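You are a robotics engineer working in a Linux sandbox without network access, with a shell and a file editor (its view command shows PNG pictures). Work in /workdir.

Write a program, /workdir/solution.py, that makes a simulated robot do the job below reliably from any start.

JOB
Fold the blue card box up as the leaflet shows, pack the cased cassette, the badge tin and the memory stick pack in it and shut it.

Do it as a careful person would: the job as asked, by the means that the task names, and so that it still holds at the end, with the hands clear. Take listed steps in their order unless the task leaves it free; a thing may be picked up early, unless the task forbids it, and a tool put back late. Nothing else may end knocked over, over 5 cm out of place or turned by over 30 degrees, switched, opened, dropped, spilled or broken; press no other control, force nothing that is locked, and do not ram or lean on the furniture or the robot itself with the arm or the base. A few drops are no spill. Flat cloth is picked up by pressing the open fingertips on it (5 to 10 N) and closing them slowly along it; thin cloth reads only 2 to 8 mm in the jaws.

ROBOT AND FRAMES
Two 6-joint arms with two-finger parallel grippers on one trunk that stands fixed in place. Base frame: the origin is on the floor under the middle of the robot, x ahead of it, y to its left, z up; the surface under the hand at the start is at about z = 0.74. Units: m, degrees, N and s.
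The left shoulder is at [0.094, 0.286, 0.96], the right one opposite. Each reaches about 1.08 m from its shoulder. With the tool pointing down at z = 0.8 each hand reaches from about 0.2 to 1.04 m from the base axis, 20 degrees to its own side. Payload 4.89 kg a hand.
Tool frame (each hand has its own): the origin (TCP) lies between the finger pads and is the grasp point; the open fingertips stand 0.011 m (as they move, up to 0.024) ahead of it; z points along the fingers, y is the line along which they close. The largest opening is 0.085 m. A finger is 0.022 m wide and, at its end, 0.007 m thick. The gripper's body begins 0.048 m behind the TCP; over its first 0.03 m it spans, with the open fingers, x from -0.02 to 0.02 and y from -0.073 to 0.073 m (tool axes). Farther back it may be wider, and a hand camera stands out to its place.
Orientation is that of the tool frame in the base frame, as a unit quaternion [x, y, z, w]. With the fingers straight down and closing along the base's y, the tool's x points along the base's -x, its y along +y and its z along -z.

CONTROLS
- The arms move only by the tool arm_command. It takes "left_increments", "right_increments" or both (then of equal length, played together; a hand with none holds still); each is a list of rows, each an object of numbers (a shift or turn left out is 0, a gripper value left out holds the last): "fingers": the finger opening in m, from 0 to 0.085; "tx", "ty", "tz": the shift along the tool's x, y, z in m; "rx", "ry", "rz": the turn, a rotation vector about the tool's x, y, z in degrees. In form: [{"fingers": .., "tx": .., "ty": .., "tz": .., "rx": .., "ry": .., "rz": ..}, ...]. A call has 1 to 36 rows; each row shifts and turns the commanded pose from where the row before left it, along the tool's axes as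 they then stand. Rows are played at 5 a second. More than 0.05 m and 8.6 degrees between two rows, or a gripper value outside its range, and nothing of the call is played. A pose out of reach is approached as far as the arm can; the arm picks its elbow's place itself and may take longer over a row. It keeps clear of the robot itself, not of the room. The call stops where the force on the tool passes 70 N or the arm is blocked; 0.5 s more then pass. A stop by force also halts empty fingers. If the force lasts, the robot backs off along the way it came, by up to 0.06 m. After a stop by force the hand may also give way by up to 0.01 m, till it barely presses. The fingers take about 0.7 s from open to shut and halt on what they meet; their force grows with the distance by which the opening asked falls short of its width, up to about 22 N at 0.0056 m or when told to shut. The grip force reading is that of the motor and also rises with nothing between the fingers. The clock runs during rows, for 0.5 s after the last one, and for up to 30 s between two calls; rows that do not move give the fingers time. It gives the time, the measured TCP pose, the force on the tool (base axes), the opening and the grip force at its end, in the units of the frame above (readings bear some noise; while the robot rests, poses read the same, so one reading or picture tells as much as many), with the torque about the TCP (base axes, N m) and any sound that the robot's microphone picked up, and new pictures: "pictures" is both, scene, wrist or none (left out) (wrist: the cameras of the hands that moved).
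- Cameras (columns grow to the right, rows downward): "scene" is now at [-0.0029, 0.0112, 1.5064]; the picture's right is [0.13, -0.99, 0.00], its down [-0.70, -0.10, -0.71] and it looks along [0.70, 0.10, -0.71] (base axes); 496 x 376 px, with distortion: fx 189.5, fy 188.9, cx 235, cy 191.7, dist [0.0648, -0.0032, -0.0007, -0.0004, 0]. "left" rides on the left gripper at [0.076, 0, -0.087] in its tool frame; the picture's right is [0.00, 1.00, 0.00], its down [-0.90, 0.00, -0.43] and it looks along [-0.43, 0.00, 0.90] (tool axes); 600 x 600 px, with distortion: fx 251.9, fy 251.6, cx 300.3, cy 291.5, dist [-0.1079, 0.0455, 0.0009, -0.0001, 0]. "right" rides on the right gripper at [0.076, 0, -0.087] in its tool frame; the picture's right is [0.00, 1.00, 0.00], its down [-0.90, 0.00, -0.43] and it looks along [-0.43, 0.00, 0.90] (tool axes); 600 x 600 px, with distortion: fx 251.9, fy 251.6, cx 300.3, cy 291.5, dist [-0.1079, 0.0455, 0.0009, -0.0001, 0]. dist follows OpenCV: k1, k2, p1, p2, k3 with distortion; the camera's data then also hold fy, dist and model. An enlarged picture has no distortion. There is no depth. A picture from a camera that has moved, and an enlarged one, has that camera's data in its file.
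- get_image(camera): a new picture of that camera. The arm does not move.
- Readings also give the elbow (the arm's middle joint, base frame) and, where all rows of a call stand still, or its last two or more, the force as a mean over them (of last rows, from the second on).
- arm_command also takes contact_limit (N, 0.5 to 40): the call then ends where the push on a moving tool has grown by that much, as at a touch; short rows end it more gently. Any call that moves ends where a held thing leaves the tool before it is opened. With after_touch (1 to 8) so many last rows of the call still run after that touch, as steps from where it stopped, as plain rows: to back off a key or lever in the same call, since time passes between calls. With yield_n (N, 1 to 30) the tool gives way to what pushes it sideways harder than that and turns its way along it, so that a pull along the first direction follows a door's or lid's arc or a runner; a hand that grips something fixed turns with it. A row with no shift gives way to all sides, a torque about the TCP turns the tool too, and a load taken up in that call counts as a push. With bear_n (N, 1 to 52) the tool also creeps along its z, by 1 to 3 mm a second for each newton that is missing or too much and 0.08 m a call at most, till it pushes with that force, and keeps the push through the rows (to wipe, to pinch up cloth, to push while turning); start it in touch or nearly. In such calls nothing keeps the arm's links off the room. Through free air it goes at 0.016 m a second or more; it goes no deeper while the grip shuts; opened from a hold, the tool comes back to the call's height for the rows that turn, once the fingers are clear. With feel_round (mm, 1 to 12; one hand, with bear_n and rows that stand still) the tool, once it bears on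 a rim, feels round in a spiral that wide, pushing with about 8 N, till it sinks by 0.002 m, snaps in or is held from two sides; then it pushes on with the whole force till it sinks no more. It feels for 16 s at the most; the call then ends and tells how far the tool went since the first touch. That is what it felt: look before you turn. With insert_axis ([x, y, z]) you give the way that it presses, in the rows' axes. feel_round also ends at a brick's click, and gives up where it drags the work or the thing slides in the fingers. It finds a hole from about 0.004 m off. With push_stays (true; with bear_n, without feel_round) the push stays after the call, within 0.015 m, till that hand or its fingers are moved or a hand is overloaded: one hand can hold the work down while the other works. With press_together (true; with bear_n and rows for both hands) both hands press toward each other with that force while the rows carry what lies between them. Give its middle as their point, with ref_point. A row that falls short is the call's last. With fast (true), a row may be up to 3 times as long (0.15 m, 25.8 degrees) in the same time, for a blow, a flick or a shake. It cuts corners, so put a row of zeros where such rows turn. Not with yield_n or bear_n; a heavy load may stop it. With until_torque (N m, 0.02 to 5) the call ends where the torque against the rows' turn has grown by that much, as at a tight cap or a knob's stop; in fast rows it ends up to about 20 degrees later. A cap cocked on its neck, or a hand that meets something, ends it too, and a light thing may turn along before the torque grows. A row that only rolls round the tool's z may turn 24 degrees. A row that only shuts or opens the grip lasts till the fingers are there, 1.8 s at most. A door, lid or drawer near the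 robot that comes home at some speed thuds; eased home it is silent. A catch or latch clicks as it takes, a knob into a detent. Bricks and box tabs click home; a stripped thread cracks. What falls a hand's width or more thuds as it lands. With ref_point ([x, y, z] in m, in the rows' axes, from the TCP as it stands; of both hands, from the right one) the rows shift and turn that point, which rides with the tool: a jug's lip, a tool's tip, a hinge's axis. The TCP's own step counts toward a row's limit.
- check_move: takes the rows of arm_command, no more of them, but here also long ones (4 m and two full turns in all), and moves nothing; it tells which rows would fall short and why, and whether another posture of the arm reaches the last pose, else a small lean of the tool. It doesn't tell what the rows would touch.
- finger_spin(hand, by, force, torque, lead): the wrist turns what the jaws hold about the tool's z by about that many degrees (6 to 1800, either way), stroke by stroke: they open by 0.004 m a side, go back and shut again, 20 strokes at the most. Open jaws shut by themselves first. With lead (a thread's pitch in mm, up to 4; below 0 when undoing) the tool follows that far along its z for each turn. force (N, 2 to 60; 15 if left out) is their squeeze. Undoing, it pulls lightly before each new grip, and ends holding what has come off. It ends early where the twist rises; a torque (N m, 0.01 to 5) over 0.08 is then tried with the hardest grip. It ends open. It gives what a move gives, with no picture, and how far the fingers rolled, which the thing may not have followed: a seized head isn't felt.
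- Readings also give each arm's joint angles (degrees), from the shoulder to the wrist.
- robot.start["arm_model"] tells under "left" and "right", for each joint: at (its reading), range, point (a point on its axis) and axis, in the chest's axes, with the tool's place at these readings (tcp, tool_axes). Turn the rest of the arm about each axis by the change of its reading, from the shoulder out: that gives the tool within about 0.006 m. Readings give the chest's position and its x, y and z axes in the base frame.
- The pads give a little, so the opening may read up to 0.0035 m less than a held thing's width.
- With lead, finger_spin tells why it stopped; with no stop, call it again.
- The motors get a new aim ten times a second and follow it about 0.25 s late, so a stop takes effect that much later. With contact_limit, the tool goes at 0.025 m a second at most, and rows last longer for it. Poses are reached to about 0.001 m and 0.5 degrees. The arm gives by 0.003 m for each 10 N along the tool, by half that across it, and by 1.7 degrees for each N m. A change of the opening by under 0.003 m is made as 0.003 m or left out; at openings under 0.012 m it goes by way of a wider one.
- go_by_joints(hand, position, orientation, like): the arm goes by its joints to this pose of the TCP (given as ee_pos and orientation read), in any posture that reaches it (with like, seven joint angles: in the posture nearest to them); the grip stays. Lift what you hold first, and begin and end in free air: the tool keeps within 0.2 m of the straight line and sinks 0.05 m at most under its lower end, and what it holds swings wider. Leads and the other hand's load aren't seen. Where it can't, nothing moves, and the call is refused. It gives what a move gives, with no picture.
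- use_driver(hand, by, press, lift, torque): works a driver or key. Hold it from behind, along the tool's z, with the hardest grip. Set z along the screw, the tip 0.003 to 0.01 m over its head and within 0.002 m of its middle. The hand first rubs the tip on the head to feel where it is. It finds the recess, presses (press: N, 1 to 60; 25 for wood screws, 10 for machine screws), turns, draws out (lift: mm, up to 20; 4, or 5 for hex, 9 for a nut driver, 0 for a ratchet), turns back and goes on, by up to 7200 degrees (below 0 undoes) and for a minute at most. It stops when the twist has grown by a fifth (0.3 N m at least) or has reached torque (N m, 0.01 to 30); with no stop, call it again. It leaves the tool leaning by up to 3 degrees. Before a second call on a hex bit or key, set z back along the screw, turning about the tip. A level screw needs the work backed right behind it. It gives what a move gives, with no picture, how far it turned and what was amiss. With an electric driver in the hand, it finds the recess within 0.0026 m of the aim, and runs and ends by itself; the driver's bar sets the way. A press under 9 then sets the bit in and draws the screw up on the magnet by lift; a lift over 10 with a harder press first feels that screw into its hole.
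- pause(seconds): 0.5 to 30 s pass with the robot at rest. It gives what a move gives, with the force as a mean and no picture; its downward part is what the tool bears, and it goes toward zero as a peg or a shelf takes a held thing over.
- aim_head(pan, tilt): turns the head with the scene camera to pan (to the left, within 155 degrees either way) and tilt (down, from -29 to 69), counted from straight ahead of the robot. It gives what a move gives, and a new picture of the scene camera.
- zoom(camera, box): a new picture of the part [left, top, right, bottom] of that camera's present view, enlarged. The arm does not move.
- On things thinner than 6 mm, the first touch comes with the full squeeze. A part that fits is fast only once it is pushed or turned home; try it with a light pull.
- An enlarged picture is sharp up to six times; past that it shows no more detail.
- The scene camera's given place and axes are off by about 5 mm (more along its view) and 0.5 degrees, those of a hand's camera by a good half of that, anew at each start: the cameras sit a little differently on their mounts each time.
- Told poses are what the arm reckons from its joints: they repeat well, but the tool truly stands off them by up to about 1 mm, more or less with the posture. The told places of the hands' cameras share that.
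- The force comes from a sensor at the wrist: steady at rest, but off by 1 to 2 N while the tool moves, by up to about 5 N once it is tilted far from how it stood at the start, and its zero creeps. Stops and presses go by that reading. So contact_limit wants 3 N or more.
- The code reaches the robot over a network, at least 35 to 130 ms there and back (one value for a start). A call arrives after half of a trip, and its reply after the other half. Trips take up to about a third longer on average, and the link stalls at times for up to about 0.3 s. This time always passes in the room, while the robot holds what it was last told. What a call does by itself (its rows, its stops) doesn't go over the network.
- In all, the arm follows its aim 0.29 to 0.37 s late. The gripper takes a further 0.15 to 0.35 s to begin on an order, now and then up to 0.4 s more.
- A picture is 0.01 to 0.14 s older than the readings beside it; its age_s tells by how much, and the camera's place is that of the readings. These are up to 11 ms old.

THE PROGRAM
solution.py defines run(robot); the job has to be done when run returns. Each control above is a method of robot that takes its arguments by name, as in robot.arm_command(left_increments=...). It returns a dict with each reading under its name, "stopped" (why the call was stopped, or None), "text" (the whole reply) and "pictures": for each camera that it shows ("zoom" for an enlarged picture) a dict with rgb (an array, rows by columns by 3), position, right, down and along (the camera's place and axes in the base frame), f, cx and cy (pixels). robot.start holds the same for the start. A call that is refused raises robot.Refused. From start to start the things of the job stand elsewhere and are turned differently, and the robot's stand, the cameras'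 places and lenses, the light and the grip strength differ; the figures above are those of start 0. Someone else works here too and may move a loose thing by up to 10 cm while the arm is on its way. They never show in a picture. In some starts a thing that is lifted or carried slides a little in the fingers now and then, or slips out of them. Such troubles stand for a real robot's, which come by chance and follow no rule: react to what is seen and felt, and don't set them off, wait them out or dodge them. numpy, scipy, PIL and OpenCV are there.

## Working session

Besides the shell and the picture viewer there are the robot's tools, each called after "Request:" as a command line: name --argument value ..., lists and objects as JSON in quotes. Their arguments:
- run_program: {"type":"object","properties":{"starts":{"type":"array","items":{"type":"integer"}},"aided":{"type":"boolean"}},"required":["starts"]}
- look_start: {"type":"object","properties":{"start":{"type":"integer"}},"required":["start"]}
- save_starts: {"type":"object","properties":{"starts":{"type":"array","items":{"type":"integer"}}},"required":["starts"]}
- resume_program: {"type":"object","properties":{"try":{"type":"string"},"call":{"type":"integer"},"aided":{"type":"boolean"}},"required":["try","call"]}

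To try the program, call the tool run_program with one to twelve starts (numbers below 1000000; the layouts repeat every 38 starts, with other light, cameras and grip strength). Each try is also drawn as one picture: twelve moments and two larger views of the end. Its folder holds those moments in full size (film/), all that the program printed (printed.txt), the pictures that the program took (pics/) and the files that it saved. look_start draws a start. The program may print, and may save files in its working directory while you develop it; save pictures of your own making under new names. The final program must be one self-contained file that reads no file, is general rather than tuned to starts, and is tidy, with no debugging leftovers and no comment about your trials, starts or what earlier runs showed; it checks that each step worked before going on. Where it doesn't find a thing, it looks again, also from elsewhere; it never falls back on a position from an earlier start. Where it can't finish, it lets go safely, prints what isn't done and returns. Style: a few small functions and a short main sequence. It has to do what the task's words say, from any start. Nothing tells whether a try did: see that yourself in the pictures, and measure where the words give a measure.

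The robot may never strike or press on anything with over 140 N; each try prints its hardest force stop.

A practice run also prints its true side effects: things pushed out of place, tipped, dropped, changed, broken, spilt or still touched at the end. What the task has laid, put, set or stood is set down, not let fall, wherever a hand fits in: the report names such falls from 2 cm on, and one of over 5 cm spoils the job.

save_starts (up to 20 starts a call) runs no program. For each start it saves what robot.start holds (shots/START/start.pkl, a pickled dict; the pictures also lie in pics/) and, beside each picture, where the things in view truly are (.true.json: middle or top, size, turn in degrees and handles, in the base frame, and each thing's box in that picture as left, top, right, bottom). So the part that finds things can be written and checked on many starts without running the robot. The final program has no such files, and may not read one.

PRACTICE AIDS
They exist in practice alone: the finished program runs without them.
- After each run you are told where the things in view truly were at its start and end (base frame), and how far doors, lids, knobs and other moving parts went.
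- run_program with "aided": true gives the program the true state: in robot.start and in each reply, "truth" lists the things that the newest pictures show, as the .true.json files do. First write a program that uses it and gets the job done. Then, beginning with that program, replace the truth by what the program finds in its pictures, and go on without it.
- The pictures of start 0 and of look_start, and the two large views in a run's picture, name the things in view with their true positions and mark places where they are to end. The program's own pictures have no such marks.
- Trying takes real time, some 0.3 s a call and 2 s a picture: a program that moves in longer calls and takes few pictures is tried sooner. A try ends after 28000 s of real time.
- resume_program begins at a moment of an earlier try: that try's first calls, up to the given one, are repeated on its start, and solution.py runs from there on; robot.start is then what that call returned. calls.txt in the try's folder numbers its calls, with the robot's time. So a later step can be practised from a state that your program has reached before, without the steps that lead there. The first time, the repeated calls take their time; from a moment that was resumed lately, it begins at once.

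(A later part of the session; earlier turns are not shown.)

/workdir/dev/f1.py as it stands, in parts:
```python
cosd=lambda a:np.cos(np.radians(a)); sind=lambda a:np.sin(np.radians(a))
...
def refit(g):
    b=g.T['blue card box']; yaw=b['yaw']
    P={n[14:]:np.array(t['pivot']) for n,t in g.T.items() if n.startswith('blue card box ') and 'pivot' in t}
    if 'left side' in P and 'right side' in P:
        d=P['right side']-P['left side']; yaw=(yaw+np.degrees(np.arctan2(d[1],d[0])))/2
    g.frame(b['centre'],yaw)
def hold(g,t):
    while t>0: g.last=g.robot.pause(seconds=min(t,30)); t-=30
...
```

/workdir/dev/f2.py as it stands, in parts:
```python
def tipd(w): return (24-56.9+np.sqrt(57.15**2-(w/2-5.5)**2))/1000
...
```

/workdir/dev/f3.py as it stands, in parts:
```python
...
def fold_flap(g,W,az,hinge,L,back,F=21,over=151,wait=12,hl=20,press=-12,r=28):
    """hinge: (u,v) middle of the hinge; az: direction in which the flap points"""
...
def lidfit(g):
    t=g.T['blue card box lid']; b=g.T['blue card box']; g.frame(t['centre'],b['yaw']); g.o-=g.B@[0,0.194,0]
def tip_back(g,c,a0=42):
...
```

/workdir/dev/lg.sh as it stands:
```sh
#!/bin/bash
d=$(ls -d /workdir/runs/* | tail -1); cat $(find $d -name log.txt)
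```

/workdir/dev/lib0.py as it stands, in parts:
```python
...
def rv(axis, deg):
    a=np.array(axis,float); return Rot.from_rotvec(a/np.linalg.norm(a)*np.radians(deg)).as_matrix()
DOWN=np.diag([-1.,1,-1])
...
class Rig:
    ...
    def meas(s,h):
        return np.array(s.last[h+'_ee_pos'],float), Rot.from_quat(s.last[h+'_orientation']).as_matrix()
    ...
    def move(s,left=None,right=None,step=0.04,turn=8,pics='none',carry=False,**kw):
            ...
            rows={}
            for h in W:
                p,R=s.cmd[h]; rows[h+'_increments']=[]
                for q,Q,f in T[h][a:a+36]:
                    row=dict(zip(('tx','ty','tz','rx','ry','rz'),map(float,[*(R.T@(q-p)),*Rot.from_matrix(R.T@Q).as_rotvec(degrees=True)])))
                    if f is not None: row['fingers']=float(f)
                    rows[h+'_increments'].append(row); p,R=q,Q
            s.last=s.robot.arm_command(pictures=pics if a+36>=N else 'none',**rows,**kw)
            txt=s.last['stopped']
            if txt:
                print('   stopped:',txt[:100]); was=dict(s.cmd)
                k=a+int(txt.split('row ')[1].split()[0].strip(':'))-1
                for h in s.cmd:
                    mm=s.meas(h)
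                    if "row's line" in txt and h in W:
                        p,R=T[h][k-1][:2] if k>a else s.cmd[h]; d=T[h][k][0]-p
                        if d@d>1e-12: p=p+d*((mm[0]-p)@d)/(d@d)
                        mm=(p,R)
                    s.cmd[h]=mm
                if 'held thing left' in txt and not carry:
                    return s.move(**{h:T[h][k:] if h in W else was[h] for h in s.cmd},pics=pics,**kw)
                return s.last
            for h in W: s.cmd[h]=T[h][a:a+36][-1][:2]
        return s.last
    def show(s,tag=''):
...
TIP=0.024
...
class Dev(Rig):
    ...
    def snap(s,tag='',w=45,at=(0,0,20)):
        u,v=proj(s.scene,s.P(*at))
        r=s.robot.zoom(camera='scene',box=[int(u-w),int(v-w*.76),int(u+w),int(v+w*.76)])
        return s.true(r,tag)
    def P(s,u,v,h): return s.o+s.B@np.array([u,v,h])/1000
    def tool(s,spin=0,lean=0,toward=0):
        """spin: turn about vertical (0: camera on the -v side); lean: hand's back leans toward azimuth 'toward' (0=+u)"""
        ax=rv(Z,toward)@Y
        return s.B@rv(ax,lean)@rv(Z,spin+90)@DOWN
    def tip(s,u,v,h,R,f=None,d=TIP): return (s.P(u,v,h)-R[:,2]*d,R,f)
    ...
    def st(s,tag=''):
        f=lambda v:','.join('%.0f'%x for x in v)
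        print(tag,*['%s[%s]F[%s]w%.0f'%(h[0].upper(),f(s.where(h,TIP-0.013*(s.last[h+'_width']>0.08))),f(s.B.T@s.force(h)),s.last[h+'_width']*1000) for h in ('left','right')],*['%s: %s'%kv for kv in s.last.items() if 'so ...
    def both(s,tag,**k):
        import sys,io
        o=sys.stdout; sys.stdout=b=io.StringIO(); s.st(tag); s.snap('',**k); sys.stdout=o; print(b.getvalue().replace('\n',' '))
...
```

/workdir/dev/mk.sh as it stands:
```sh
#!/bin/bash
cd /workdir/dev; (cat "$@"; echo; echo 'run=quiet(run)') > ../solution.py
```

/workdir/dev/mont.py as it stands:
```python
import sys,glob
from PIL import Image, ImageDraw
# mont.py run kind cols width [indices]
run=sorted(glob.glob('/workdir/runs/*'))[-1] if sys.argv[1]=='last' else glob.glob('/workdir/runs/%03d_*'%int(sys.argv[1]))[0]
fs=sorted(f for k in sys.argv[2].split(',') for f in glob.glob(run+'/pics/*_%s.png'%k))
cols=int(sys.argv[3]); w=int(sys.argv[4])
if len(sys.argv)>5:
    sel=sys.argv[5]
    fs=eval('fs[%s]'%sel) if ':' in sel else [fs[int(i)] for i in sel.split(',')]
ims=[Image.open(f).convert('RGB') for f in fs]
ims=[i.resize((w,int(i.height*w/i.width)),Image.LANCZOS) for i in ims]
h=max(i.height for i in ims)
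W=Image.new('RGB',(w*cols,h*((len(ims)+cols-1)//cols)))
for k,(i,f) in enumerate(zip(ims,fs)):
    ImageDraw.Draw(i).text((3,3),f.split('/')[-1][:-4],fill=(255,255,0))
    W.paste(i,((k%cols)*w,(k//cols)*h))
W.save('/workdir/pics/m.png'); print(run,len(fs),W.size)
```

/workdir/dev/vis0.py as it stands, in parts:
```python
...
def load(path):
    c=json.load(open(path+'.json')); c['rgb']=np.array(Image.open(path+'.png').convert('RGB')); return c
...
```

View /workdir/runs/028_start17/film.png

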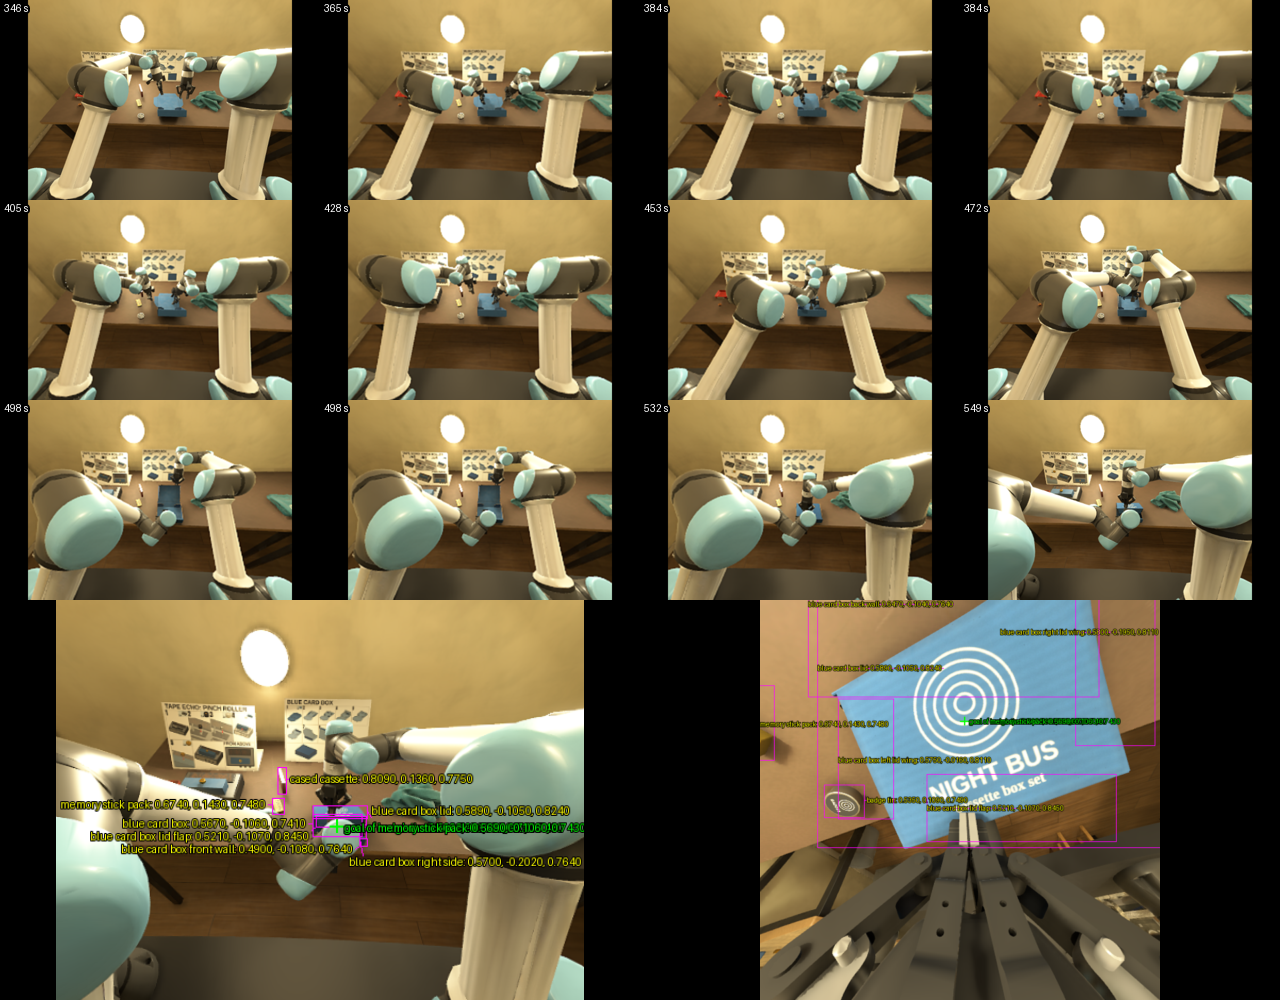

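```bash
cd /workdir/dev; python3 - <<'EOF'
s=open('lib0.py').read()
s=s.replace("""            txt=s.last['stopped']
""","""            txt=s.last['stopped']
            for l in s.last['text'].split('\\n'):
                if not l.startswith(('left_','right_','time_s','chest','head pan','heard','left joints','right joints','stopped','truth')) and l.strip() and not txt: print('   NOTE',l[:260])
""")
open('lib0.py','w').write(s)
EOF
cat > f4.py <<'EOF'
def lid_axes(bw,lid):
    t=bw+lid
    return np.array([0,76.5+45.8*cosd(bw),1.5+45.8*sind(bw)]),np.array([0,cosd(t),sind(t)]),np.array([0,sind(t),-cosd(t)])
def straddle(g,s,bw,lid,uB,w=36,r=105,deep=0):
    R=g.tool(-40*s,36,90-59*s); Q=g.B.T@R
    Hh,es,n=lid_axes(bw,lid); k=-s*np.sign(Q[0,1]); d=tipd(w)*1000
    C=lambda k:np.array([[x,k*y,d] for x in (-10.3,10.3) for y in (w/2,w/2+7)])@Q.T
    p=np.linalg.solve([n,s*X,es],[1.5-deep+n@Hh-(C(k)@n).min(),uB-(C(-k)@X*s).min(),r+es@Hh-es@Q[:,2]*d])
    return (g.P(*p),R,w/1000)
def lid_up(g,b0=40,to=48):
    S=lambda t:g.both(t,w=70,at=(0,30,60))
    RH=g.tool(0,35,270)
    H=lambda d:g.tip(-20,-78-d*sind(35),48+d*cosd(35),RH,0.0)
    R=g.tool(0,15,90)
    K=lambda v,z:g.tip(20,v+10.6,z-2.8,R,0.0)
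    g.move(left=H(60),right=g.tip(100,50,240,R,0.0)); g.move(left=H(6),right=K(76.5+189*cosd(b0)+35,240)); g.move(left=H(-4),step=0.003)
    g.move(right=K(76.5+189*cosd(b0)+30,189*sind(b0)-35)); S('ready')
    g.move(right=[K(76.5+189*cosd(a)+1.5-6,1.5+189*sind(a)-23) for a in np.linspace(b0-5,90,12)],step=0.01); S('upright')
    arc=lambda a:K(76.5+120*cosd(a)+1.5*sind(a),47.3+120*sind(a)-1.5*cosd(a))
    g.move(right=[arc(a) for a in np.arange(100,90+to+1,4)],step=0.006); hold(g,3); S('creased')
    g.move(right=[arc(a) for a in np.arange(90+to,59,-6)],step=0.01)
    g.move(right=K(150,240),left=H(80)); S('free')
def shut(g):
    S=lambda t:g.both(t,w=70,at=(0,30,60))
    def go(L,**k): g.move(left=[straddle(g,-1,*a[:3],**dict(a[3:])) for a in L],right=[straddle(g,1,*a[:3],**dict(a[3:])) for a in L],**k)
    up=lambda w:(w[0]+Z*0.1,)+w[1:]
    g.move(left=g.tip(-170,0,240,straddle(g,-1,45,15,125)[1]))
    g.move(left=up(straddle(g,-1,45,15,122)),right=up(straddle(g,1,45,15,122)))
    go([(45,15,122)]); S('behind')
    go([(b,15+(b-45)/4.5,122-(b-45)/6) for b in range(50,91,5)],step=0.01); S('fwd')
    go([(90,25,91.5)],step=0.004); S('wings')
    go([(90,l,91.5) for l in range(28,53,3)],step=0.004); S('in')
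    go([(90,55,95),(90,62,106),(90,70,106)],step=0.004); S(70)
    for l in (80,88,92,94):
        go([(90,l,106)],step=0.004); S(l)
    hold(g,6)
    go([(90,88,106),(90,45,112)],step=0.005); S('off')
    g.move(left=g.tip(-200,0,200,g.cmd['left'][1]),right=g.tip(200,0,200,g.cmd['right'][1]))
    for t in (5,25,30): hold(g,t); S(t)
EOF
cat > e17.py <<'EOF'
def run(robot):
    g=Dev(robot); g.snap(w=70,at=(0,60,0)); lidfit(g)
    fold_flap(g,'right',0,(93,207),37.3,128,over=95,wait=1)
    lidfit(g); fold_flap(g,'left',180,(-93,207),37.3,128,over=95,wait=1)
    lidfit(g); fold_flap(g,'right',90,(0,265.5),37.8,125,F=26,over=172,hl=10,press=-15)
    lidfit(g); tip_back(g,(0.574,-0.115)); refit(g)
    lid_up(g); refit(g); shut(g)
EOF
./mk.sh lib0.py f1.py f2.py f3.py f4.py e17.py; cat > lg2.sh <<'EOF'
#!/bin/bash
/workdir/dev/lg.sh | sed 's/fw=.. //; s/iw=.. //; s/[lr][bf]e=.. //g; s/[lr]s=.. //g; s/wt=..//' | cut -c1-330
EOF
chmod +x lg2.sh
```

```text
(no output)
```

Request:
resume_program --try "026_start17" --call 186 --aided true

```text
start 17: the program ran to its end; ended at 597 s after 106 calls; force stops 0; side effects: set box on the floor; set box flap is still touched; picture: runs/029_start17/film.png
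truly, at the start (base frame, m): blue card box middle [0.678, -0.099, 0.741], turned -88.0 degrees; cased cassette middle [0.809, 0.136, 0.775], turned 17.0 degrees; blue card box inside top [0.68, -0.099, 0.743], turned -88.0 degrees; badge tin middle [0.535, 0.109, 0.749], turned 157.0 degrees; memory stick pack middle [0.674, 0.143, 0.748], turned -160.0 degrees; blue card box right front ear middle [0.579, -0.221, 0.741], turned to -0.0 degrees (shut 90.0, open 0.0); cover nut middle [0.704, 0.44, 0.855], turned -90.0 degrees; tape echo mix knob middle [0.65, 0.356, 0.778], turned to 135.0 degrees (shut 0.0, open 270.0); blue card box wall top middle [0.553, -0.103, 0.741], turned to -0.0 degrees (shut 90.0, open 0.0); blue card box front wall middle [0.579, -0.102, 0.741], turned to -0.0 degrees (shut 90.0, open 0.0); blue card box inner wall middle [0.527, -0.103, 0.741], turned to 0.0 degrees (shut 90.0, open 0.0); head cover middle [0.704, 0.44, 0.827], turned -90.0 degrees; blue card box right side middle [0.681, -0.218, 0.741], turned to 0.0 degrees (shut 90.0, open 0.0); tape echo repeat knob middle [0.65, 0.398, 0.778], turned to 135.0 degrees (shut 0.0, open 270.0); tape echo time knob middle [0.65, 0.44, 0.778], turned to 135.0 degrees (shut 0.0, open 270.0); blue card box left front ear middle [0.573, 0.017, 0.741], turned to -0.0 degrees (shut 90.0, open 0.0)
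truly, at the end (base frame, m): blue card box middle [0.268, -0.08, 0.083], turned -99.0 degrees; cased cassette middle [0.809, 0.136, 0.775], turned 17.0 degrees; blue card box inside top [0.266, -0.08, 0.084], turned -99.0 degrees; badge tin middle [0.535, 0.109, 0.749], turned 157.0 degrees; memory stick pack middle [0.674, 0.143, 0.748], turned -160.0 degrees; teal t-shirt middle [0.725, -0.458, 0.766], its own corners (two of the hem, then the upper outer ends) [[0.67, -0.481, 0.746], [0.695, -0.434, 0.742], [0.734, -0.492, 0.741], [0.723, -0.312, 0.747]], the middle of its top edge [0.764, -0.42, 0.742], 20% lying open; tape echo mix knob middle [0.65, 0.356, 0.778], turned to 135.0 degrees (shut 0.0, open 270.0); tape echo repeat knob middle [0.65, 0.398, 0.778], turned to 135.0 degrees (shut 0.0, open 270.0); cover nut middle [0.704, 0.44, 0.855], turned -90.0 degrees; head cover middle [0.704, 0.44, 0.827], turned -90.0 degrees; tape echo time knob middle [0.65, 0.44, 0.778], turned to 135.0 degrees (shut 0.0, open 270.0); tape echo middle [0.739, 0.44, 0.8], turned -90.0 degrees
truly, parts that move: blue card box right front ear turns from 90 (shut) to 0 (open) degrees: -0 at the start, -0 to 90 on the way, 89.6 at the end; tape echo mix knob turns from 0 (shut) to 270 (open) degrees: 135 at the start, 135 to 135 on the way, 135 at the end; blue card box wall top turns from 90 (shut) to 0 (open) degrees: -0 at the start, -0 to 91.8 on the way, 90 at the end; blue card box front wall turns from 90 (shut) to 0 (open) degrees: -0 at the start, -0 to 90.5 on the way, 89.4 at the end; blue card box inner wall turns from 90 (shut) to 0 (open) degrees: 0 at the start, 0 to 89 on the way, 89 at the end; blue card box right side turns from 90 (shut) to 0 (open) degrees: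 0 at the start, 0 to 90.2 on the way, 90.2 at the end; tape echo repeat knob turns from 0 (shut) to 270 (open) degrees: 135 at the start, 135 to 135 on the way, 135 at the end; tape echo time knob turns from 0 (shut) to 270 (open) degrees: 135 at the start, 135 to 135 on the way, 135 at the end
```

```bash
cd /workdir; dev/lg2.sh | tail -32; python3 dev/mont.py last zoom 4 400 -16:
```

```text
push 21 L[-140,208,0]F[-21,-2,2]w0 R[36,209,5]F[3,-9,39]w86
lifted L[-120,208,26]F[-7,1,3]w0 R[36,208,5]F[4,-9,39]w86  | 531,-116,-89,42 bw=41 llw=63 rlw=48  
hinge offset -1.0040363714198293
over L[-102,207,27]F[-5,-1,1]w0 R[36,209,5]F[3,-8,39]w86  | 531,-116,-89,42 bw=41 llw=93 rlw=48  
free L[-132,208,86]F[-0,0,0]w0 R[34,207,89]F[1,-1,-1]w85  | 531,-116,-89,42 bw=41 llw=49 rlw=48  
hold L[1,141,3]F[-5,-6,37]w86 R[-0,324,0]F[0,-0,2]w0
push 26 L[1,141,3]F[-5,-8,37]w86 R[-0,312,3]F[-2,25,2]w0
lifted L[1,140,3]F[-4,-8,37]w86 R[-1,293,25]F[-0,6,3]w0  | 531,-116,-90,42 bw=41 llw=49 lf=64 rlw=48  
hinge offset -1.2562964630451745
over L[1,140,3]F[-3,-6,36]w86 R[-1,248,7]F[-2,1,7]w0  | 531,-116,-90,42 bw=41 llw=49 lf=165 rlw=48  
free L[0,140,89]F[-0,-0,0]w85 R[-1,307,86]F[-1,-0,1]w0  | 531,-116,-90,42 bw=41 llw=49 lf=99 rlw=48  
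pinch L[-179,61,200]F[1,0,0]w0 R[97,25,73]F[-1,-0,0]w3
down L[-179,61,200]F[0,-0,0]w0 R[97,-9,20]F[1,-1,1]w3  | 512,-116,-90,0 bw=39 llw=49 rlw=48  
free L[-179,-3,200]F[0,0,-0]w0 R[97,-10,129]F[0,-1,1]w40  | 575,-115,-90,0 bw=39 llw=49 rlw=48  
   NOTE right hand out of reach, approached as far as the arm can: row 6 (row 6: joint 3 at its end (1 is at the shoulder); short by 0.03 m and 0.0 degrees)
ready L[-20,-76,47]F[-1,-3,5]w0 R[29,233,83]F[-2,-0,1]w0  | 576,-116,-90,0 bw=39 llw=49 lf=99 rlw=48  
upright L[-20,-76,49]F[-2,-5,10]w0 R[29,55,163]F[0,1,1]w0  | 572,-116,-90,1 bw=90 llw=49 lid=12 lf=99 rlw=48  
creased L[-20,-76,49]F[-1,-3,9]w0 R[31,-26,128]F[-0,1,1]w0  | 574,-116,-91,2 bw=90 llw=42 lid=52 lf=99 rlw=42  
free L[-20,-124,113]F[-0,-0,0]w0 R[29,133,236]F[-0,-1,0]w0  | 573,-117,-91,0 llw=40 lid=26 lf=99 rlw=41  
behind L[-113,163,123]F[-0,1,2]w36 R[124,135,122]F[0,-1,-1]w36  | 573,-117,-91,0 bw=47 llw=40 lid=26 lf=99 rlw=41 
fwd L[-107,26,139]F[-1,2,2]w36 R[117,-2,137]F[0,-2,-0]w36  | 478,-106,-92,0 bw=56 llw=43 lid=28 lf=99 rlw=41  
wings L[-83,25,138]F[-1,1,2]w36 R[94,-2,137]F[0,-2,-1]w36  | 463,-101,-89,1 bw=55 llw=43 lid=29 lf=99 rlw=42  
in L[-84,-11,105]F[-0,1,2]w36 R[95,-40,103]F[-0,-2,-1]w36  | 451,-98,-89,14 bw=52 llw=43 lid=28 lf=99 rlw=42  
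70 L[-98,-23,80]F[-0,1,2]w36 R[109,-51,78]F[0,-2,-1]w36 heard: thud, thud heard: thud, thud  | 268,-80,-99,96  
80 L[-98,-27,66]F[-1,1,2]w36 R[109,-54,64]F[-0,-2,-1]w36  | 268,-80,-99,96  
88 L[-98,-29,54]F[-0,1,2]w36 R[109,-56,52]F[0,-1,-1]w36  | 268,-80,-99,96  
92 L[-98,-28,48]F[-0,1,2]w36 R[109,-56,46]F[0,-2,-0]w36  | 268,-80,-99,96  
94 L[-98,-29,45]F[-0,1,2]w36 R[109,-56,43]F[1,-2,-0]w36  | 268,-80,-99,96  
off L[-104,-4,115]F[-0,1,1]w36 R[115,-32,114]F[-0,-3,-1]w36  | 268,-80,-99,96  
5 L[-200,-0,201]F[-0,1,2]w36 R[211,-28,200]F[0,-2,-1]w36  | 268,-80,-99,96  
25 L[-200,-0,201]F[-0,1,2]w36 R[211,-28,200]F[1,-2,-1]w36  | 268,-80,-99,96  
30 L[-200,-0,201]F[-1,1,1]w36 R[211,-28,200]F[0,-2,-1]w36  | 268,-80,-99,96  
/workdir/runs/029_start17 16 (1600, 1208)
```

View /workdir/pics/m.png

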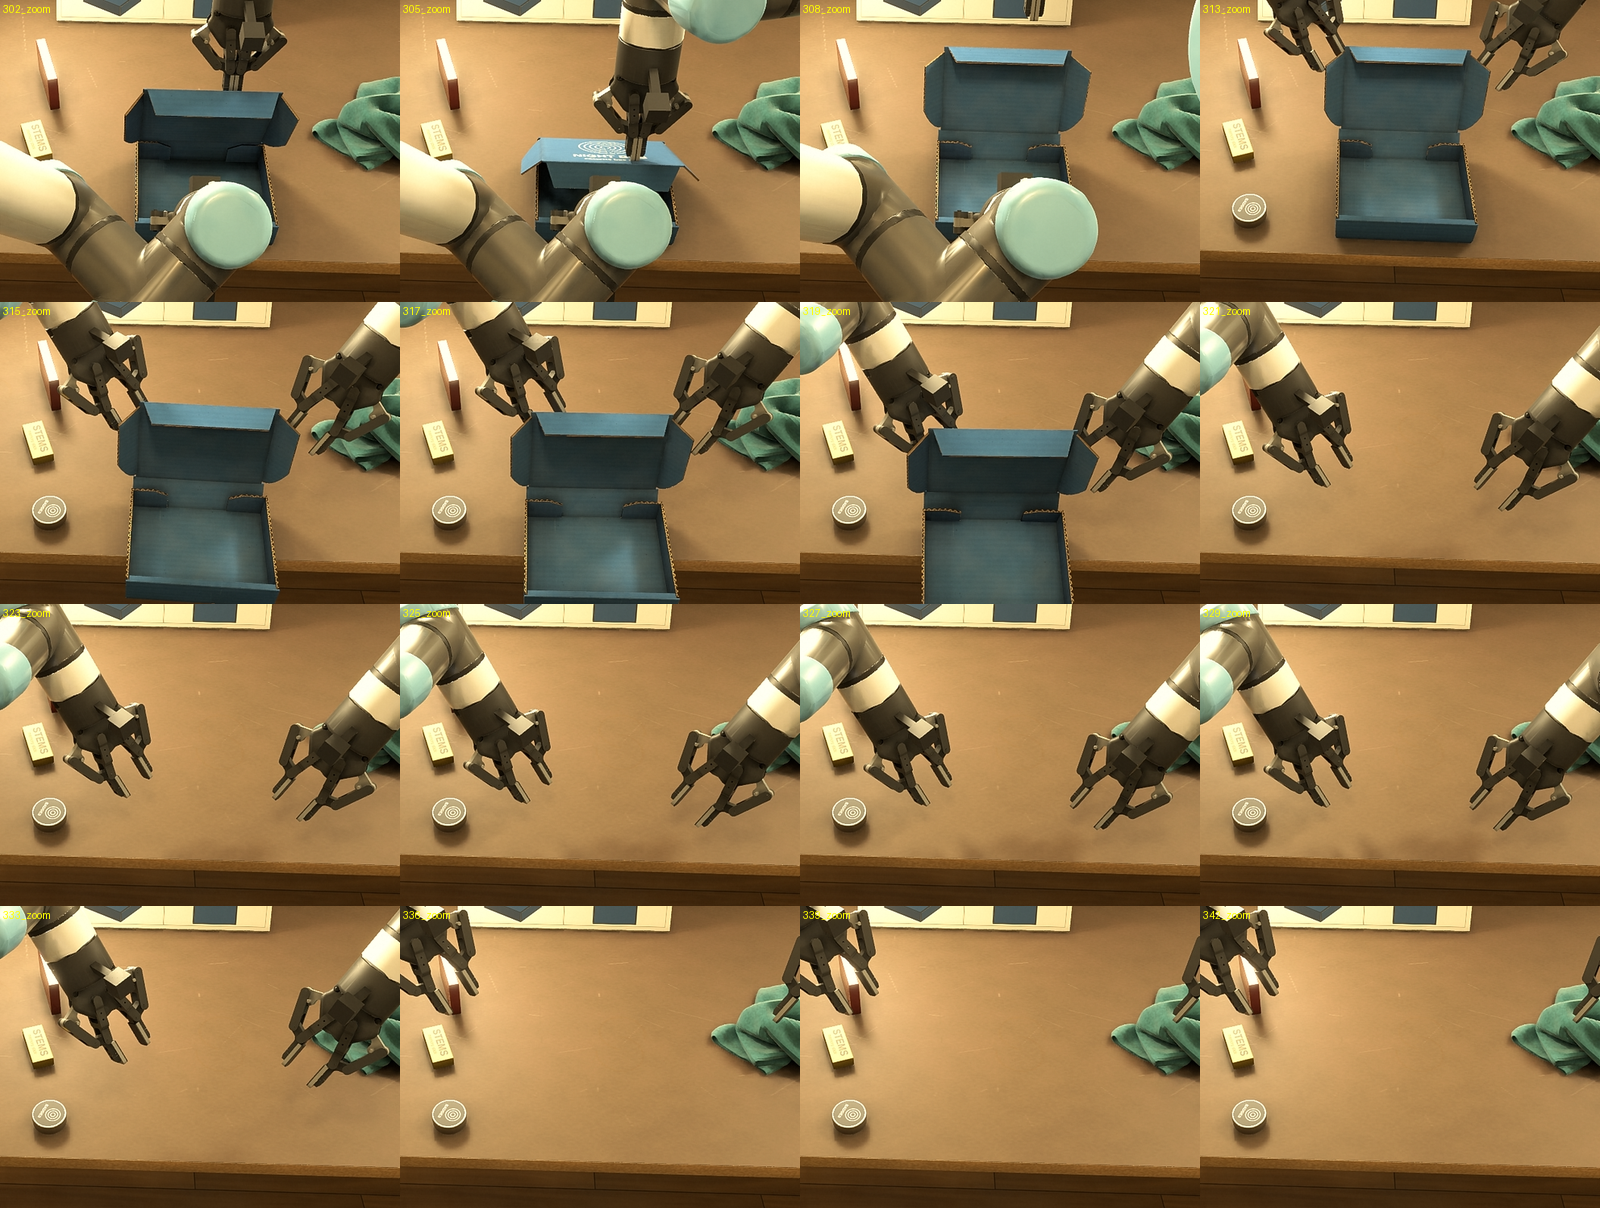

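```bash
cd /workdir/dev; python3 - <<'EOF'
s=open('lib0.py').read()
s=s.replace("""            for h in W: s.cmd[h]=T[h][a:a+36][-1][:2]
""","""            for h in W: s.cmd[h]=s.meas(h) if h+' hand out of reach' in s.last['text'] and np.linalg.norm(s.meas(h)[0]-T[h][a:a+36][-1][0])>0.004 else T[h][a:a+36][-1][:2]
""")
open('lib0.py','w').write(s)
EOF
cat > ik.py <<'EOF'
import numpy as np, pickle
from scipy.spatial.transform import Rotation as Rot
M=pickle.load(open('/workdir/shots/17/start.pkl','rb'))['arm_model']
J=[0,1,3,4,5,6]
def fk(h,q):
    m=M[h]; R=np.eye(3); t=np.zeros(3); ax=[];pt=[]
    for j,a in zip(J,q):
        w=np.array(m['axis'][j]); p=np.array(m['point'][j])
        ax.append(R@w); pt.append(R@p+t)
        Q=Rot.from_rotvec(w*np.radians(a-m['at'][j])).as_matrix()
        t=t+R@(p-Q@p); R=R@Q
    return R@np.array(m['tcp'])+t+[0,0,0.96],R@np.array(m['tool_axes']).T,np.array(ax),np.array(pt)+[0,0,0.96]
def ik(h,p,R,q=None):
    q=np.array([M[h]['at'][j] for j in J]) if q is None else np.array(q,float)
    lo,hi=np.array([M[h]['range'][j] for j in J]).T
    for i in range(200):
        P,Q,ax,pt=fk(h,q); e=np.r_[p-P,0.3*Rot.from_matrix(R@Q.T).as_rotvec()]
        if np.linalg.norm(e)<2e-4: break
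        Jm=np.vstack([np.cross(ax,P-pt).T,0.3*ax.T])
        dq=np.degrees(Jm.T@np.linalg.solve(Jm@Jm.T+1e-4*np.eye(6),e)); q=np.clip(q+dq*min(1,10/np.abs(dq).max()),lo,hi)
    return q,np.linalg.norm(e)
if __name__=='__main__':
    D=np.diag([-1.,1,-1])
    for z in (0.76,0.85,0.9,0.95,1.0,1.05):
        out=[]
        for x in np.arange(0.8,1.1,0.005):
            q,e=ik('right',np.array([x,-0.42,z]),D)
            if e>1e-3 or q[2]<15: break
        print(z,round(x-0.06,3),q.round())
EOF
python3 ik.py
cat > f5.py <<'EOF'
def item(g,name):
    g.snap('look',w=90,at=(-200,80,0)); t=g.T[name]; return np.array(t['centre']),t['yaw']
def near(yaw,ref,per=180): return ref+(yaw-ref+per/2)%per-per/2
def pack_cassette(g,tau=58,ue=76,v=6,deep=16):
    S=lambda t:(g.both(t,w=50,at=(0,0,20)),print('    ',[(k,g.T['cased cassette'].get(k)) for k in ('centre','yaw','tilt')] if 'cased cassette' in g.T else None))
    c,yaw=item(g,'cased cassette'); R=rv(Z,near(yaw,0))@DOWN
    P=lambda z:np.array([c[0],c[1],0.74+z/1000+TIP])
    g.move(left=(P(150),R,0.05),right=g.tip(220,0,200,g.tool(0))); g.move(left=(P(70-deep),R),step=0.02); g.move(left=[(None,None,0.0)]*3); g.st('grip')
    g.move(left=(P(150),R),step=0.02,carry=True)
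    R=g.tool(0,tau,180); L=70-deep
    E=lambda z,f=None,du=0:g.tip(ue+du+8.5*cosd(tau),v,3+z+8.5*sind(tau),R,f,TIP+L/1000)
    g.move(left=[g.tip(-100,v,150,g.tool(0,20,180)),E(80)],step=0.03,carry=True); S('above')
    g.move(left=E(12),step=0.01,carry=True); g.move(left=E(0.5),step=0.003,carry=True); S('down')
    for w,z in ((30,0.5),(45,0.5),(60,1),(72,2),(85,4)):
        g.move(left=[E(z,w/1000)]*2); S(w)
    g.move(left=E(4,None,-7),step=0.003); S('back')
    g.move(left=E(90,None,-7),step=0.015); S('up')
def pack_flat(g,name,u,v,spin,size,opening):
    c,yaw=item(g,name); R=rv(Z,near(yaw,0) if 'tin' not in name else 0)@DOWN
    d=tipd(size)
    P=lambda z:np.array([c[0],c[1],0.74+z/1000+d])
    g.move(left=(P(130),R,(size+25)/1000)); g.move(left=(P(3),R),step=0.02); g.move(left=[(None,None,0.0)]*3); g.st('grip')
    g.move(left=(P(85),R),step=0.02,carry=True)
    R=g.tool(spin)
    g.move(left=g.tip(u,v,85,R,None,d),carry=True); g.move(left=g.tip(u,v,16,R,None,d),step=0.015,carry=True); g.move(left=g.tip(u,v,6.5,R,None,d),step=0.003,carry=True); g.st('down')
    g.move(left=[(None,None,(size+opening)/1000)]*3); g.st('open'); g.move(left=g.tip(u,v,130,R,None,d),step=0.02); g.both('up',w=50)
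EOF
cat > e18.py <<'EOF'
def run(robot):
    g=Dev(robot); refit(g)
    pack_cassette(g)
    pack_flat(g,'badge tin',-42,30,0,51,10)
    pack_flat(g,'memory stick pack',-42,-25,-90,34,10)
    g.move(left=g.tip(-200,0,200,g.tool(0))); g.both('end',w=50)
EOF
./mk.sh lib0.py f1.py f2.py f3.py f4.py f5.py e18.py; grep -n "" ../runs/029_start17/calls.txt | sed -n 236,256p
```

```text
0.76 0.92 [-8. 80. 14. 94. 90. -8.]
0.85 0.91 [-8. 74. 14. 88. 90. -8.]
0.9 0.9 [-9. 70. 14. 85. 90. -9.]
0.95 0.89 [-9. 68. 10. 79. 90. -9.]
1.0 0.87 [-9. 63. 15. 77. 90. -9.]
1.05 0.85 [-9. 59. 14. 73. 90. -9.]
236:236 447.5 s arm_command
237:237 449.1 s arm_command
238:238 450.2 s arm_command
239:239 450.2 s zoom
240:240 453.4 s arm_command
241:241 457.4 s arm_command
242:242 458.6 s arm_command
243:243 460.5 s arm_command
244:244 462.8 s arm_command
245:245 462.8 s zoom
246:246 464.5 s arm_command
247:247 466.3 s arm_command
248:248 467.6 s arm_command
249:249 467.6 s zoom
250:250 470.7 s arm_command
251:251 472.7 s arm_command
252:252 474.2 s arm_command
253:253 475.7 s arm_command
254:254 475.7 s zoom
255:255 481.4 s arm_command
256:256 481.5 s zoom
```

Request:
resume_program --try "029_start17" --call 249 --aided true

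```text
start 17: the program ran to its end; ended at 532 s after 49 calls; force stops 0; side effects: none; picture: runs/030_start17/film.png
truly, at the start (base frame, m): blue card box middle [0.678, -0.099, 0.741], turned -88.0 degrees; cased cassette middle [0.809, 0.136, 0.775], turned 17.0 degrees; blue card box inside top [0.68, -0.099, 0.743], turned -88.0 degrees; badge tin middle [0.535, 0.109, 0.749], turned 157.0 degrees; memory stick pack middle [0.674, 0.143, 0.748], turned -160.0 degrees; blue card box right front ear middle [0.579, -0.221, 0.741], turned to -0.0 degrees (shut 90.0, open 0.0); cover nut middle [0.704, 0.44, 0.855], turned -90.0 degrees; tape echo mix knob middle [0.65, 0.356, 0.778], turned to 135.0 degrees (shut 0.0, open 270.0); blue card box wall top middle [0.553, -0.103, 0.741], turned to -0.0 degrees (shut 90.0, open 0.0); blue card box front wall middle [0.579, -0.102, 0.741], turned to -0.0 degrees (shut 90.0, open 0.0); blue card box inner wall middle [0.527, -0.103, 0.741], turned to 0.0 degrees (shut 90.0, open 0.0); head cover middle [0.704, 0.44, 0.827], turned -90.0 degrees; blue card box right side middle [0.681, -0.218, 0.741], turned to 0.0 degrees (shut 90.0, open 0.0); tape echo repeat knob middle [0.65, 0.398, 0.778], turned to 135.0 degrees (shut 0.0, open 270.0); tape echo time knob middle [0.65, 0.44, 0.778], turned to 135.0 degrees (shut 0.0, open 270.0); blue card box left front ear middle [0.573, 0.017, 0.741], turned to -0.0 degrees (shut 90.0, open 0.0)
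truly, at the end (base frame, m): blue card box middle [0.575, -0.107, 0.741], turned -90.0 degrees; cased cassette middle [0.58, -0.151, 0.751], turned -3.0 degrees; blue card box inside top [0.577, -0.107, 0.743], turned -90.0 degrees; badge tin middle [0.611, -0.073, 0.752], turned 155.0 degrees; memory stick pack middle [0.551, -0.072, 0.751], turned 90.0 degrees; blue card box left side middle [0.576, -0.01, 0.764], turned to 89.4 degrees (shut 90.0, open 0.0); blue card box left lid wing middle [0.736, -0.005, 0.828], turned to 49.7 degrees (shut 90.0, open 0.0); blue card box right side middle [0.574, -0.203, 0.764], turned to 90.2 degrees (shut 90.0, open 0.0); blue card box right lid wing middle [0.735, -0.211, 0.827], turned to 48.4 degrees (shut 90.0, open 0.0); blue card box left back ear middle [0.649, -0.036, 0.764], turned to 88.7 degrees (shut 90.0, open 0.0); blue card box right back ear middle [0.649, -0.178, 0.764], turned to 87.8 degrees (shut 90.0, open 0.0); blue card box wall top middle [0.501, -0.106, 0.786], turned to 91.4 degrees (shut 90.0, open 0.0); teal t-shirt middle [0.725, -0.458, 0.766], its own corners (two of the hem, then the upper outer ends) [[0.67, -0.481, 0.746], [0.695, -0.434, 0.742], [0.734, -0.492, 0.741], [0.723, -0.312, 0.747]], the middle of its top edge [0.764, -0.42, 0.742], 20% lying open; blue card box inner wall middle [0.505, -0.106, 0.764], turned to 87.7 degrees (shut 90.0, open 0.0); blue card box front wall middle [0.498, -0.106, 0.764], turned to 89.4 degrees (shut 90.0, open 0.0); blue card box lid middle [0.742, -0.108, 0.816], turned to -0.4 degrees (shut 90.0, open 0.0)
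truly, parts that move: blue card box right front ear turns from 90 (shut) to 0 (open) degrees: -0 at the start, -0 to 89.6 on the way, 89.6 at the end; tape echo mix knob turns from 0 (shut) to 270 (open) degrees: 135 at the start, 135 to 135 on the way, 135 at the end; blue card box wall top turns from 90 (shut) to 0 (open) degrees: -0 at the start, -0 to 91.8 on the way, 91.4 at the end; blue card box front wall turns from 90 (shut) to 0 (open) degrees: -0 at the start, -0 to 89.4 on the way, 89.4 at the end; blue card box inner wall turns from 90 (shut) to 0 (open) degrees: 0 at the start, 0 to 87.7 on the way, 87.7 at the end; blue card box right side turns from 90 (shut) to 0 (open) degrees: 0 at the start, 0 to 90.2 on the way, 90.2 at the end; tape echo repeat knob turns from 0 (shut) to 270 (open) degrees: 135 at the start, 135 to 135 on the way, 135 at the end; tape echo time knob turns from 0 (shut) to 270 (open) degrees: 135 at the start, 135 to 135 on the way, 135 at the end
```

```bash
cd /workdir; dev/lg2.sh | tail -42; python3 dev/mont.py last zoom 4 400 -16:
```

```text
 | 575,-115,-90,0 bw=39 llw=49 rlw=48 
look | 575,-115,-90,0 bw=39 llw=49 rlw=48 
grip L[-250,235,54]F[0,0,0]w17 R[219,0,201]F[-0,-0,1]w40
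above L[35,6,119]F[-2,1,2]w17 R[219,0,201]F[1,-0,0]w40  | 575,-115,-90,0 bw=39 rlw=48  
     [('centre', [0.581, -0.165, 0.849]), ('yaw', 0.0), ('tilt', 32)]
down L[35,6,39]F[-2,1,3]w17 R[219,0,201]F[0,-0,0]w40  | 575,-115,-90,0 bw=39 rlw=48  
     [('centre', [0.581, -0.165, 0.769]), ('yaw', 0.0), ('tilt', 32)]
30 L[35,6,39]F[-2,1,3]w30 R[219,0,201]F[1,-0,1]w40  | 575,-115,-90,0 bw=39 rlw=48  
     [('centre', [0.581, -0.163, 0.767]), ('yaw', 0.0), ('tilt', 27)]
45 L[35,6,39]F[-1,1,3]w45 R[219,0,201]F[0,-0,0]w40  | 575,-115,-90,0 bw=39 rlw=48  
     [('centre', [0.581, -0.16, 0.764]), ('yaw', 0.0), ('tilt', 21)]
60 L[35,6,40]F[-2,1,3]w60 R[219,0,201]F[1,-0,0]w40  | 575,-115,-90,0 bw=39 rlw=48  
     [('centre', [0.581, -0.157, 0.761]), ('yaw', 0.0), ('tilt', 16)]
72 L[35,6,41]F[-2,1,3]w72 R[219,0,201]F[0,-0,0]w40  | 575,-115,-90,0 bw=39 rlw=48  
     [('centre', [0.581, -0.156, 0.759]), ('yaw', 0.0), ('tilt', 12)]
85 L[23,6,50]F[-1,2,3]w85 R[219,0,201]F[0,-0,0]w40  | 575,-112,-90,0 bw=39 rlw=48  
     [('centre', [0.581, -0.151, 0.751]), ('yaw', -1.0), ('tilt', 0)]
back L[17,6,50]F[0,1,5]w85 R[219,0,201]F[1,-0,0]w40  | 575,-107,-90,0 bw=39 rlw=48  
     [('centre', [0.581, -0.146, 0.751]), ('yaw', -1.0), ('tilt', 0)]
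up L[16,7,136]F[-1,1,3]w85 R[219,0,201]F[1,-0,1]w40  | 575,-107,-90,0 bw=39 rlw=48  
     [('centre', [0.581, -0.146, 0.751]), ('yaw', -1.0), ('tilt', 0)]
look | 575,-107,-90,0 bw=39 rlw=48 
grip L[-224,-39,0]F[0,-0,1]w51 R[219,0,201]F[0,-0,0]w40
down L[-42,31,4]F[0,0,0]w51 R[219,0,201]F[0,-0,1]w40
open L[-42,31,4]F[0,-0,1]w61 R[219,0,201]F[-0,-0,1]w40
up L[-42,30,127]F[0,-0,-1]w61 R[219,0,201]F[-0,-0,1]w40  | 575,-107,-90,0 bw=39 llw=49 lf=99  
look | 575,-107,-90,0 bw=39 llw=49 lf=99 
grip L[-258,100,3]F[0,0,1]w33 R[219,0,201]F[-0,-1,1]w40
down L[-42,-24,7]F[0,1,1]w33 R[219,0,201]F[1,-1,0]w40
open L[-42,-24,7]F[1,0,1]w44 R[219,0,201]F[1,-1,1]w40
up L[-43,-24,129]F[0,0,0]w44 R[219,0,201]F[0,-1,0]w40  | 575,-107,-90,0 bw=39 llw=49  
end L[-201,1,200]F[1,0,0]w44 R[219,0,201]F[0,-1,1]w40  | 575,-107,-90,0 llw=49 rlw=48  
/workdir/runs/030_start17 16 (1600, 1208)
```

View /workdir/pics/m.png

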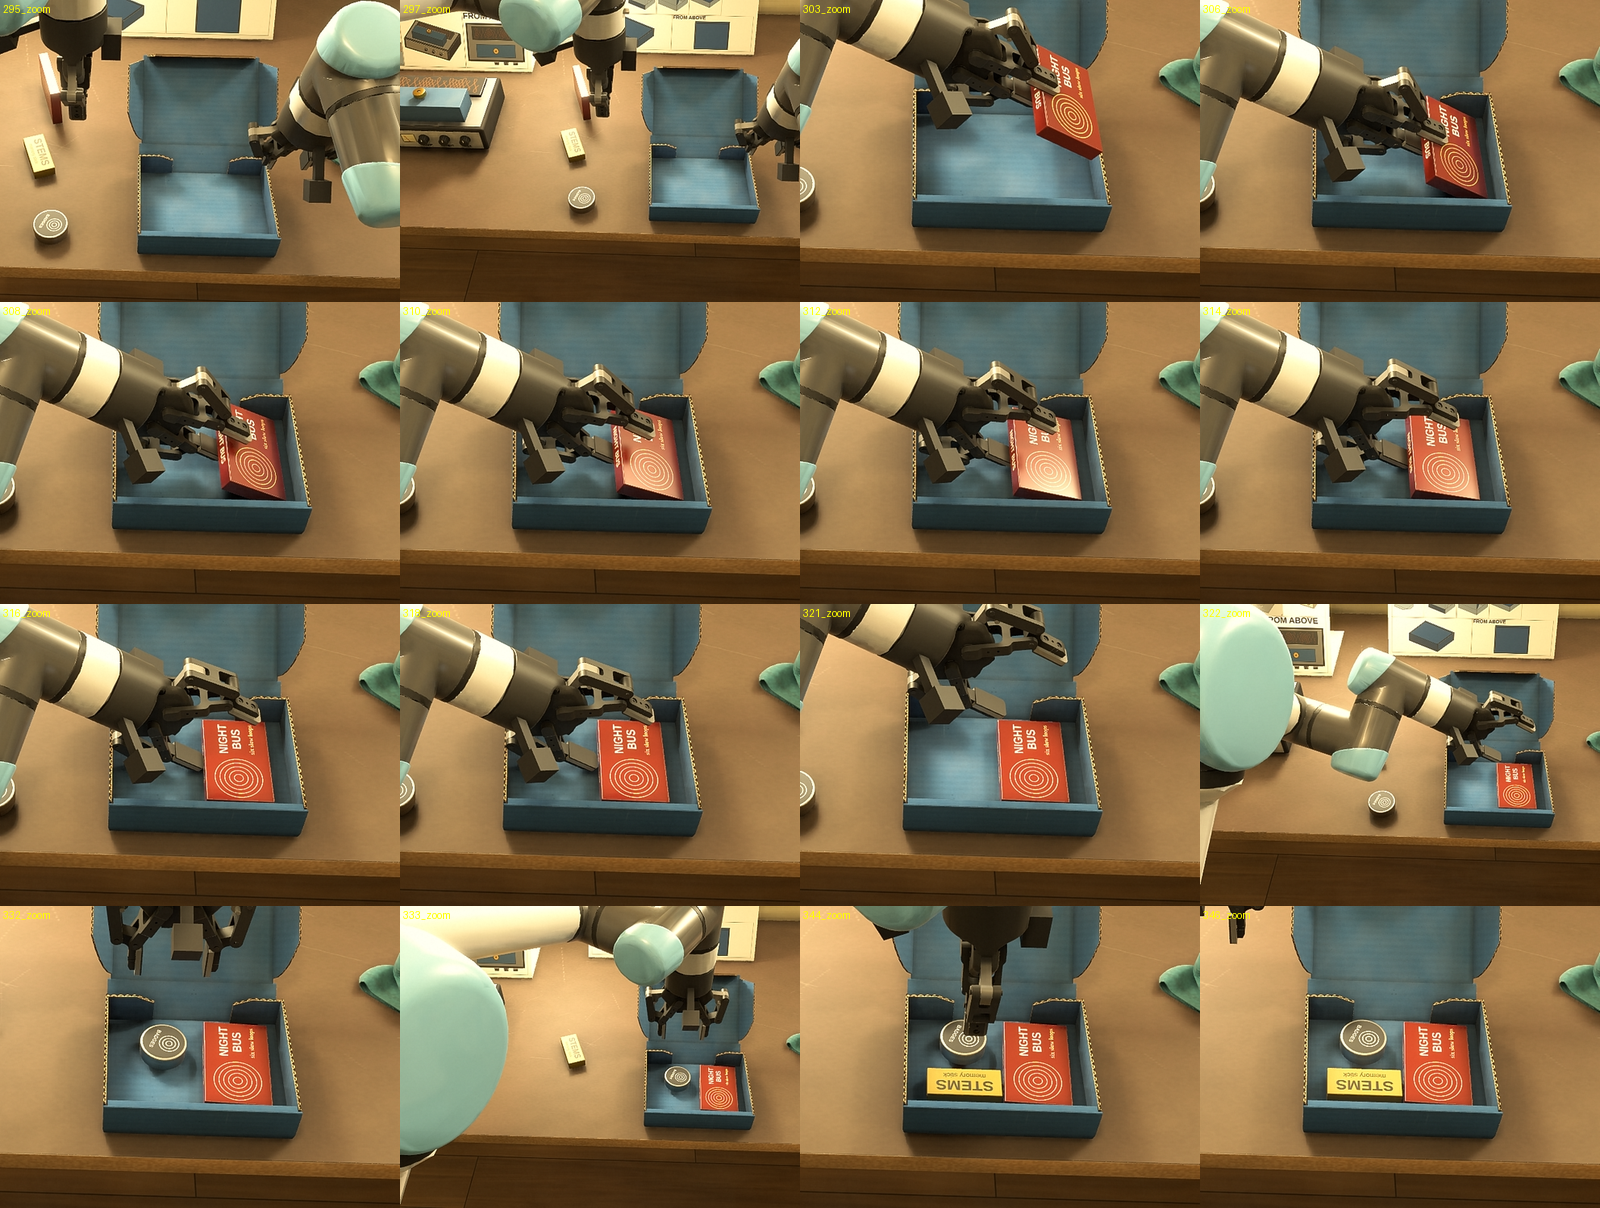

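```bash
cd /workdir/dev; cat >> f4.py <<'EOF'
def lid_up(g,b0=40,to=40):
    S=lambda t:g.both(t,w=70,at=(0,30,60))
    RH=g.tool(0,35,270)
    H=lambda d:g.tip(-20,-78-d*sind(35),48+d*cosd(35),RH,0.0)
    R=g.tool(0,5,90)
    K=lambda v,z,u=35:g.tip(u,v+10.6,z-1,R,0.0)
    v,z=76.5+189*cosd(b0)+20,189*sind(b0)-32
    g.move(left=H(60),right=K(100,190,165)); g.move(left=H(6),right=K(v,z,165)); g.move(left=H(-4),step=0.003)
    g.move(right=K(v,z)); S('ready')
    g.move(right=[K(76.5+189*cosd(a)+1.5-2,1.5+189*sind(a)-23) for a in np.linspace(b0-5,90,12)],step=0.01); S('upright')
    arc=lambda a:K(76.5+120*cosd(a)+1.5*sind(a),47.3+120*sind(a)-1.5*cosd(a))
    g.move(right=[arc(a) for a in np.arange(94,90+to+1,4)],step=0.006); hold(g,3); S('creased')
    g.move(right=[arc(a) for a in np.linspace(90+to,90+30,3)],step=0.006)
def shut(g):
    S=lambda t:g.both(t,w=70,at=(0,30,60))
    V=lambda s,l,uB,deep=0:straddle(g,s,90,l,uB,deep=deep)
    def go(L,**k): g.move(left=[V(-1,*a) for a in L],right=[V(1,*a) for a in L],**k)
    p,R=g.cmd['left']; g.move(left=(p-R[:,2]*0.04,R),step=0.01); S('let go')
    g.move(left=[g.tip(-170,-90,130,g.tool(20,30,180),0.036),V(-1,30,150,-40)]); g.move(left=V(-1,30,112,-20)); g.move(left=V(-1,30,112),step=0.004); S('left V')
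    p,R=g.cmd['right']; g.move(right=(p+g.B@lid_axes(90,30)[2]*0.03,R),step=0.01); S('right off')
    g.move(right=V(1,30,130,-40)); g.move(right=V(1,30,112,-20)); g.move(right=V(1,30,112),step=0.004); S('right V')
    go([(30,91.5)],step=0.004); S('wings')
    go([(l,91.5) for l in range(33,53,3)],step=0.004); S('in')
    go([(55,95),(62,106),(70,106)],step=0.004); S(70)
    for l in (80,88,92,94):
        go([(l,106)],step=0.004); S(l)
    hold(g,6)
    go([(88,106),(45,112)],step=0.005); S('off')
    g.move(left=g.tip(-200,0,200,g.cmd['left'][1]),right=g.tip(200,0,200,g.cmd['right'][1]))
    for t in (5,25,30): hold(g,t); S(t)
EOF
cat > e19.py <<'EOF'
def run(robot):
    g=Dev(robot); refit(g)
    lid_up(g); shut(g)
EOF
./mk.sh lib0.py f1.py f2.py f3.py f4.py f5.py e19.py; tail -1 ../runs/030_start17/calls.txt
```

```text
298 532.3 s zoom
```

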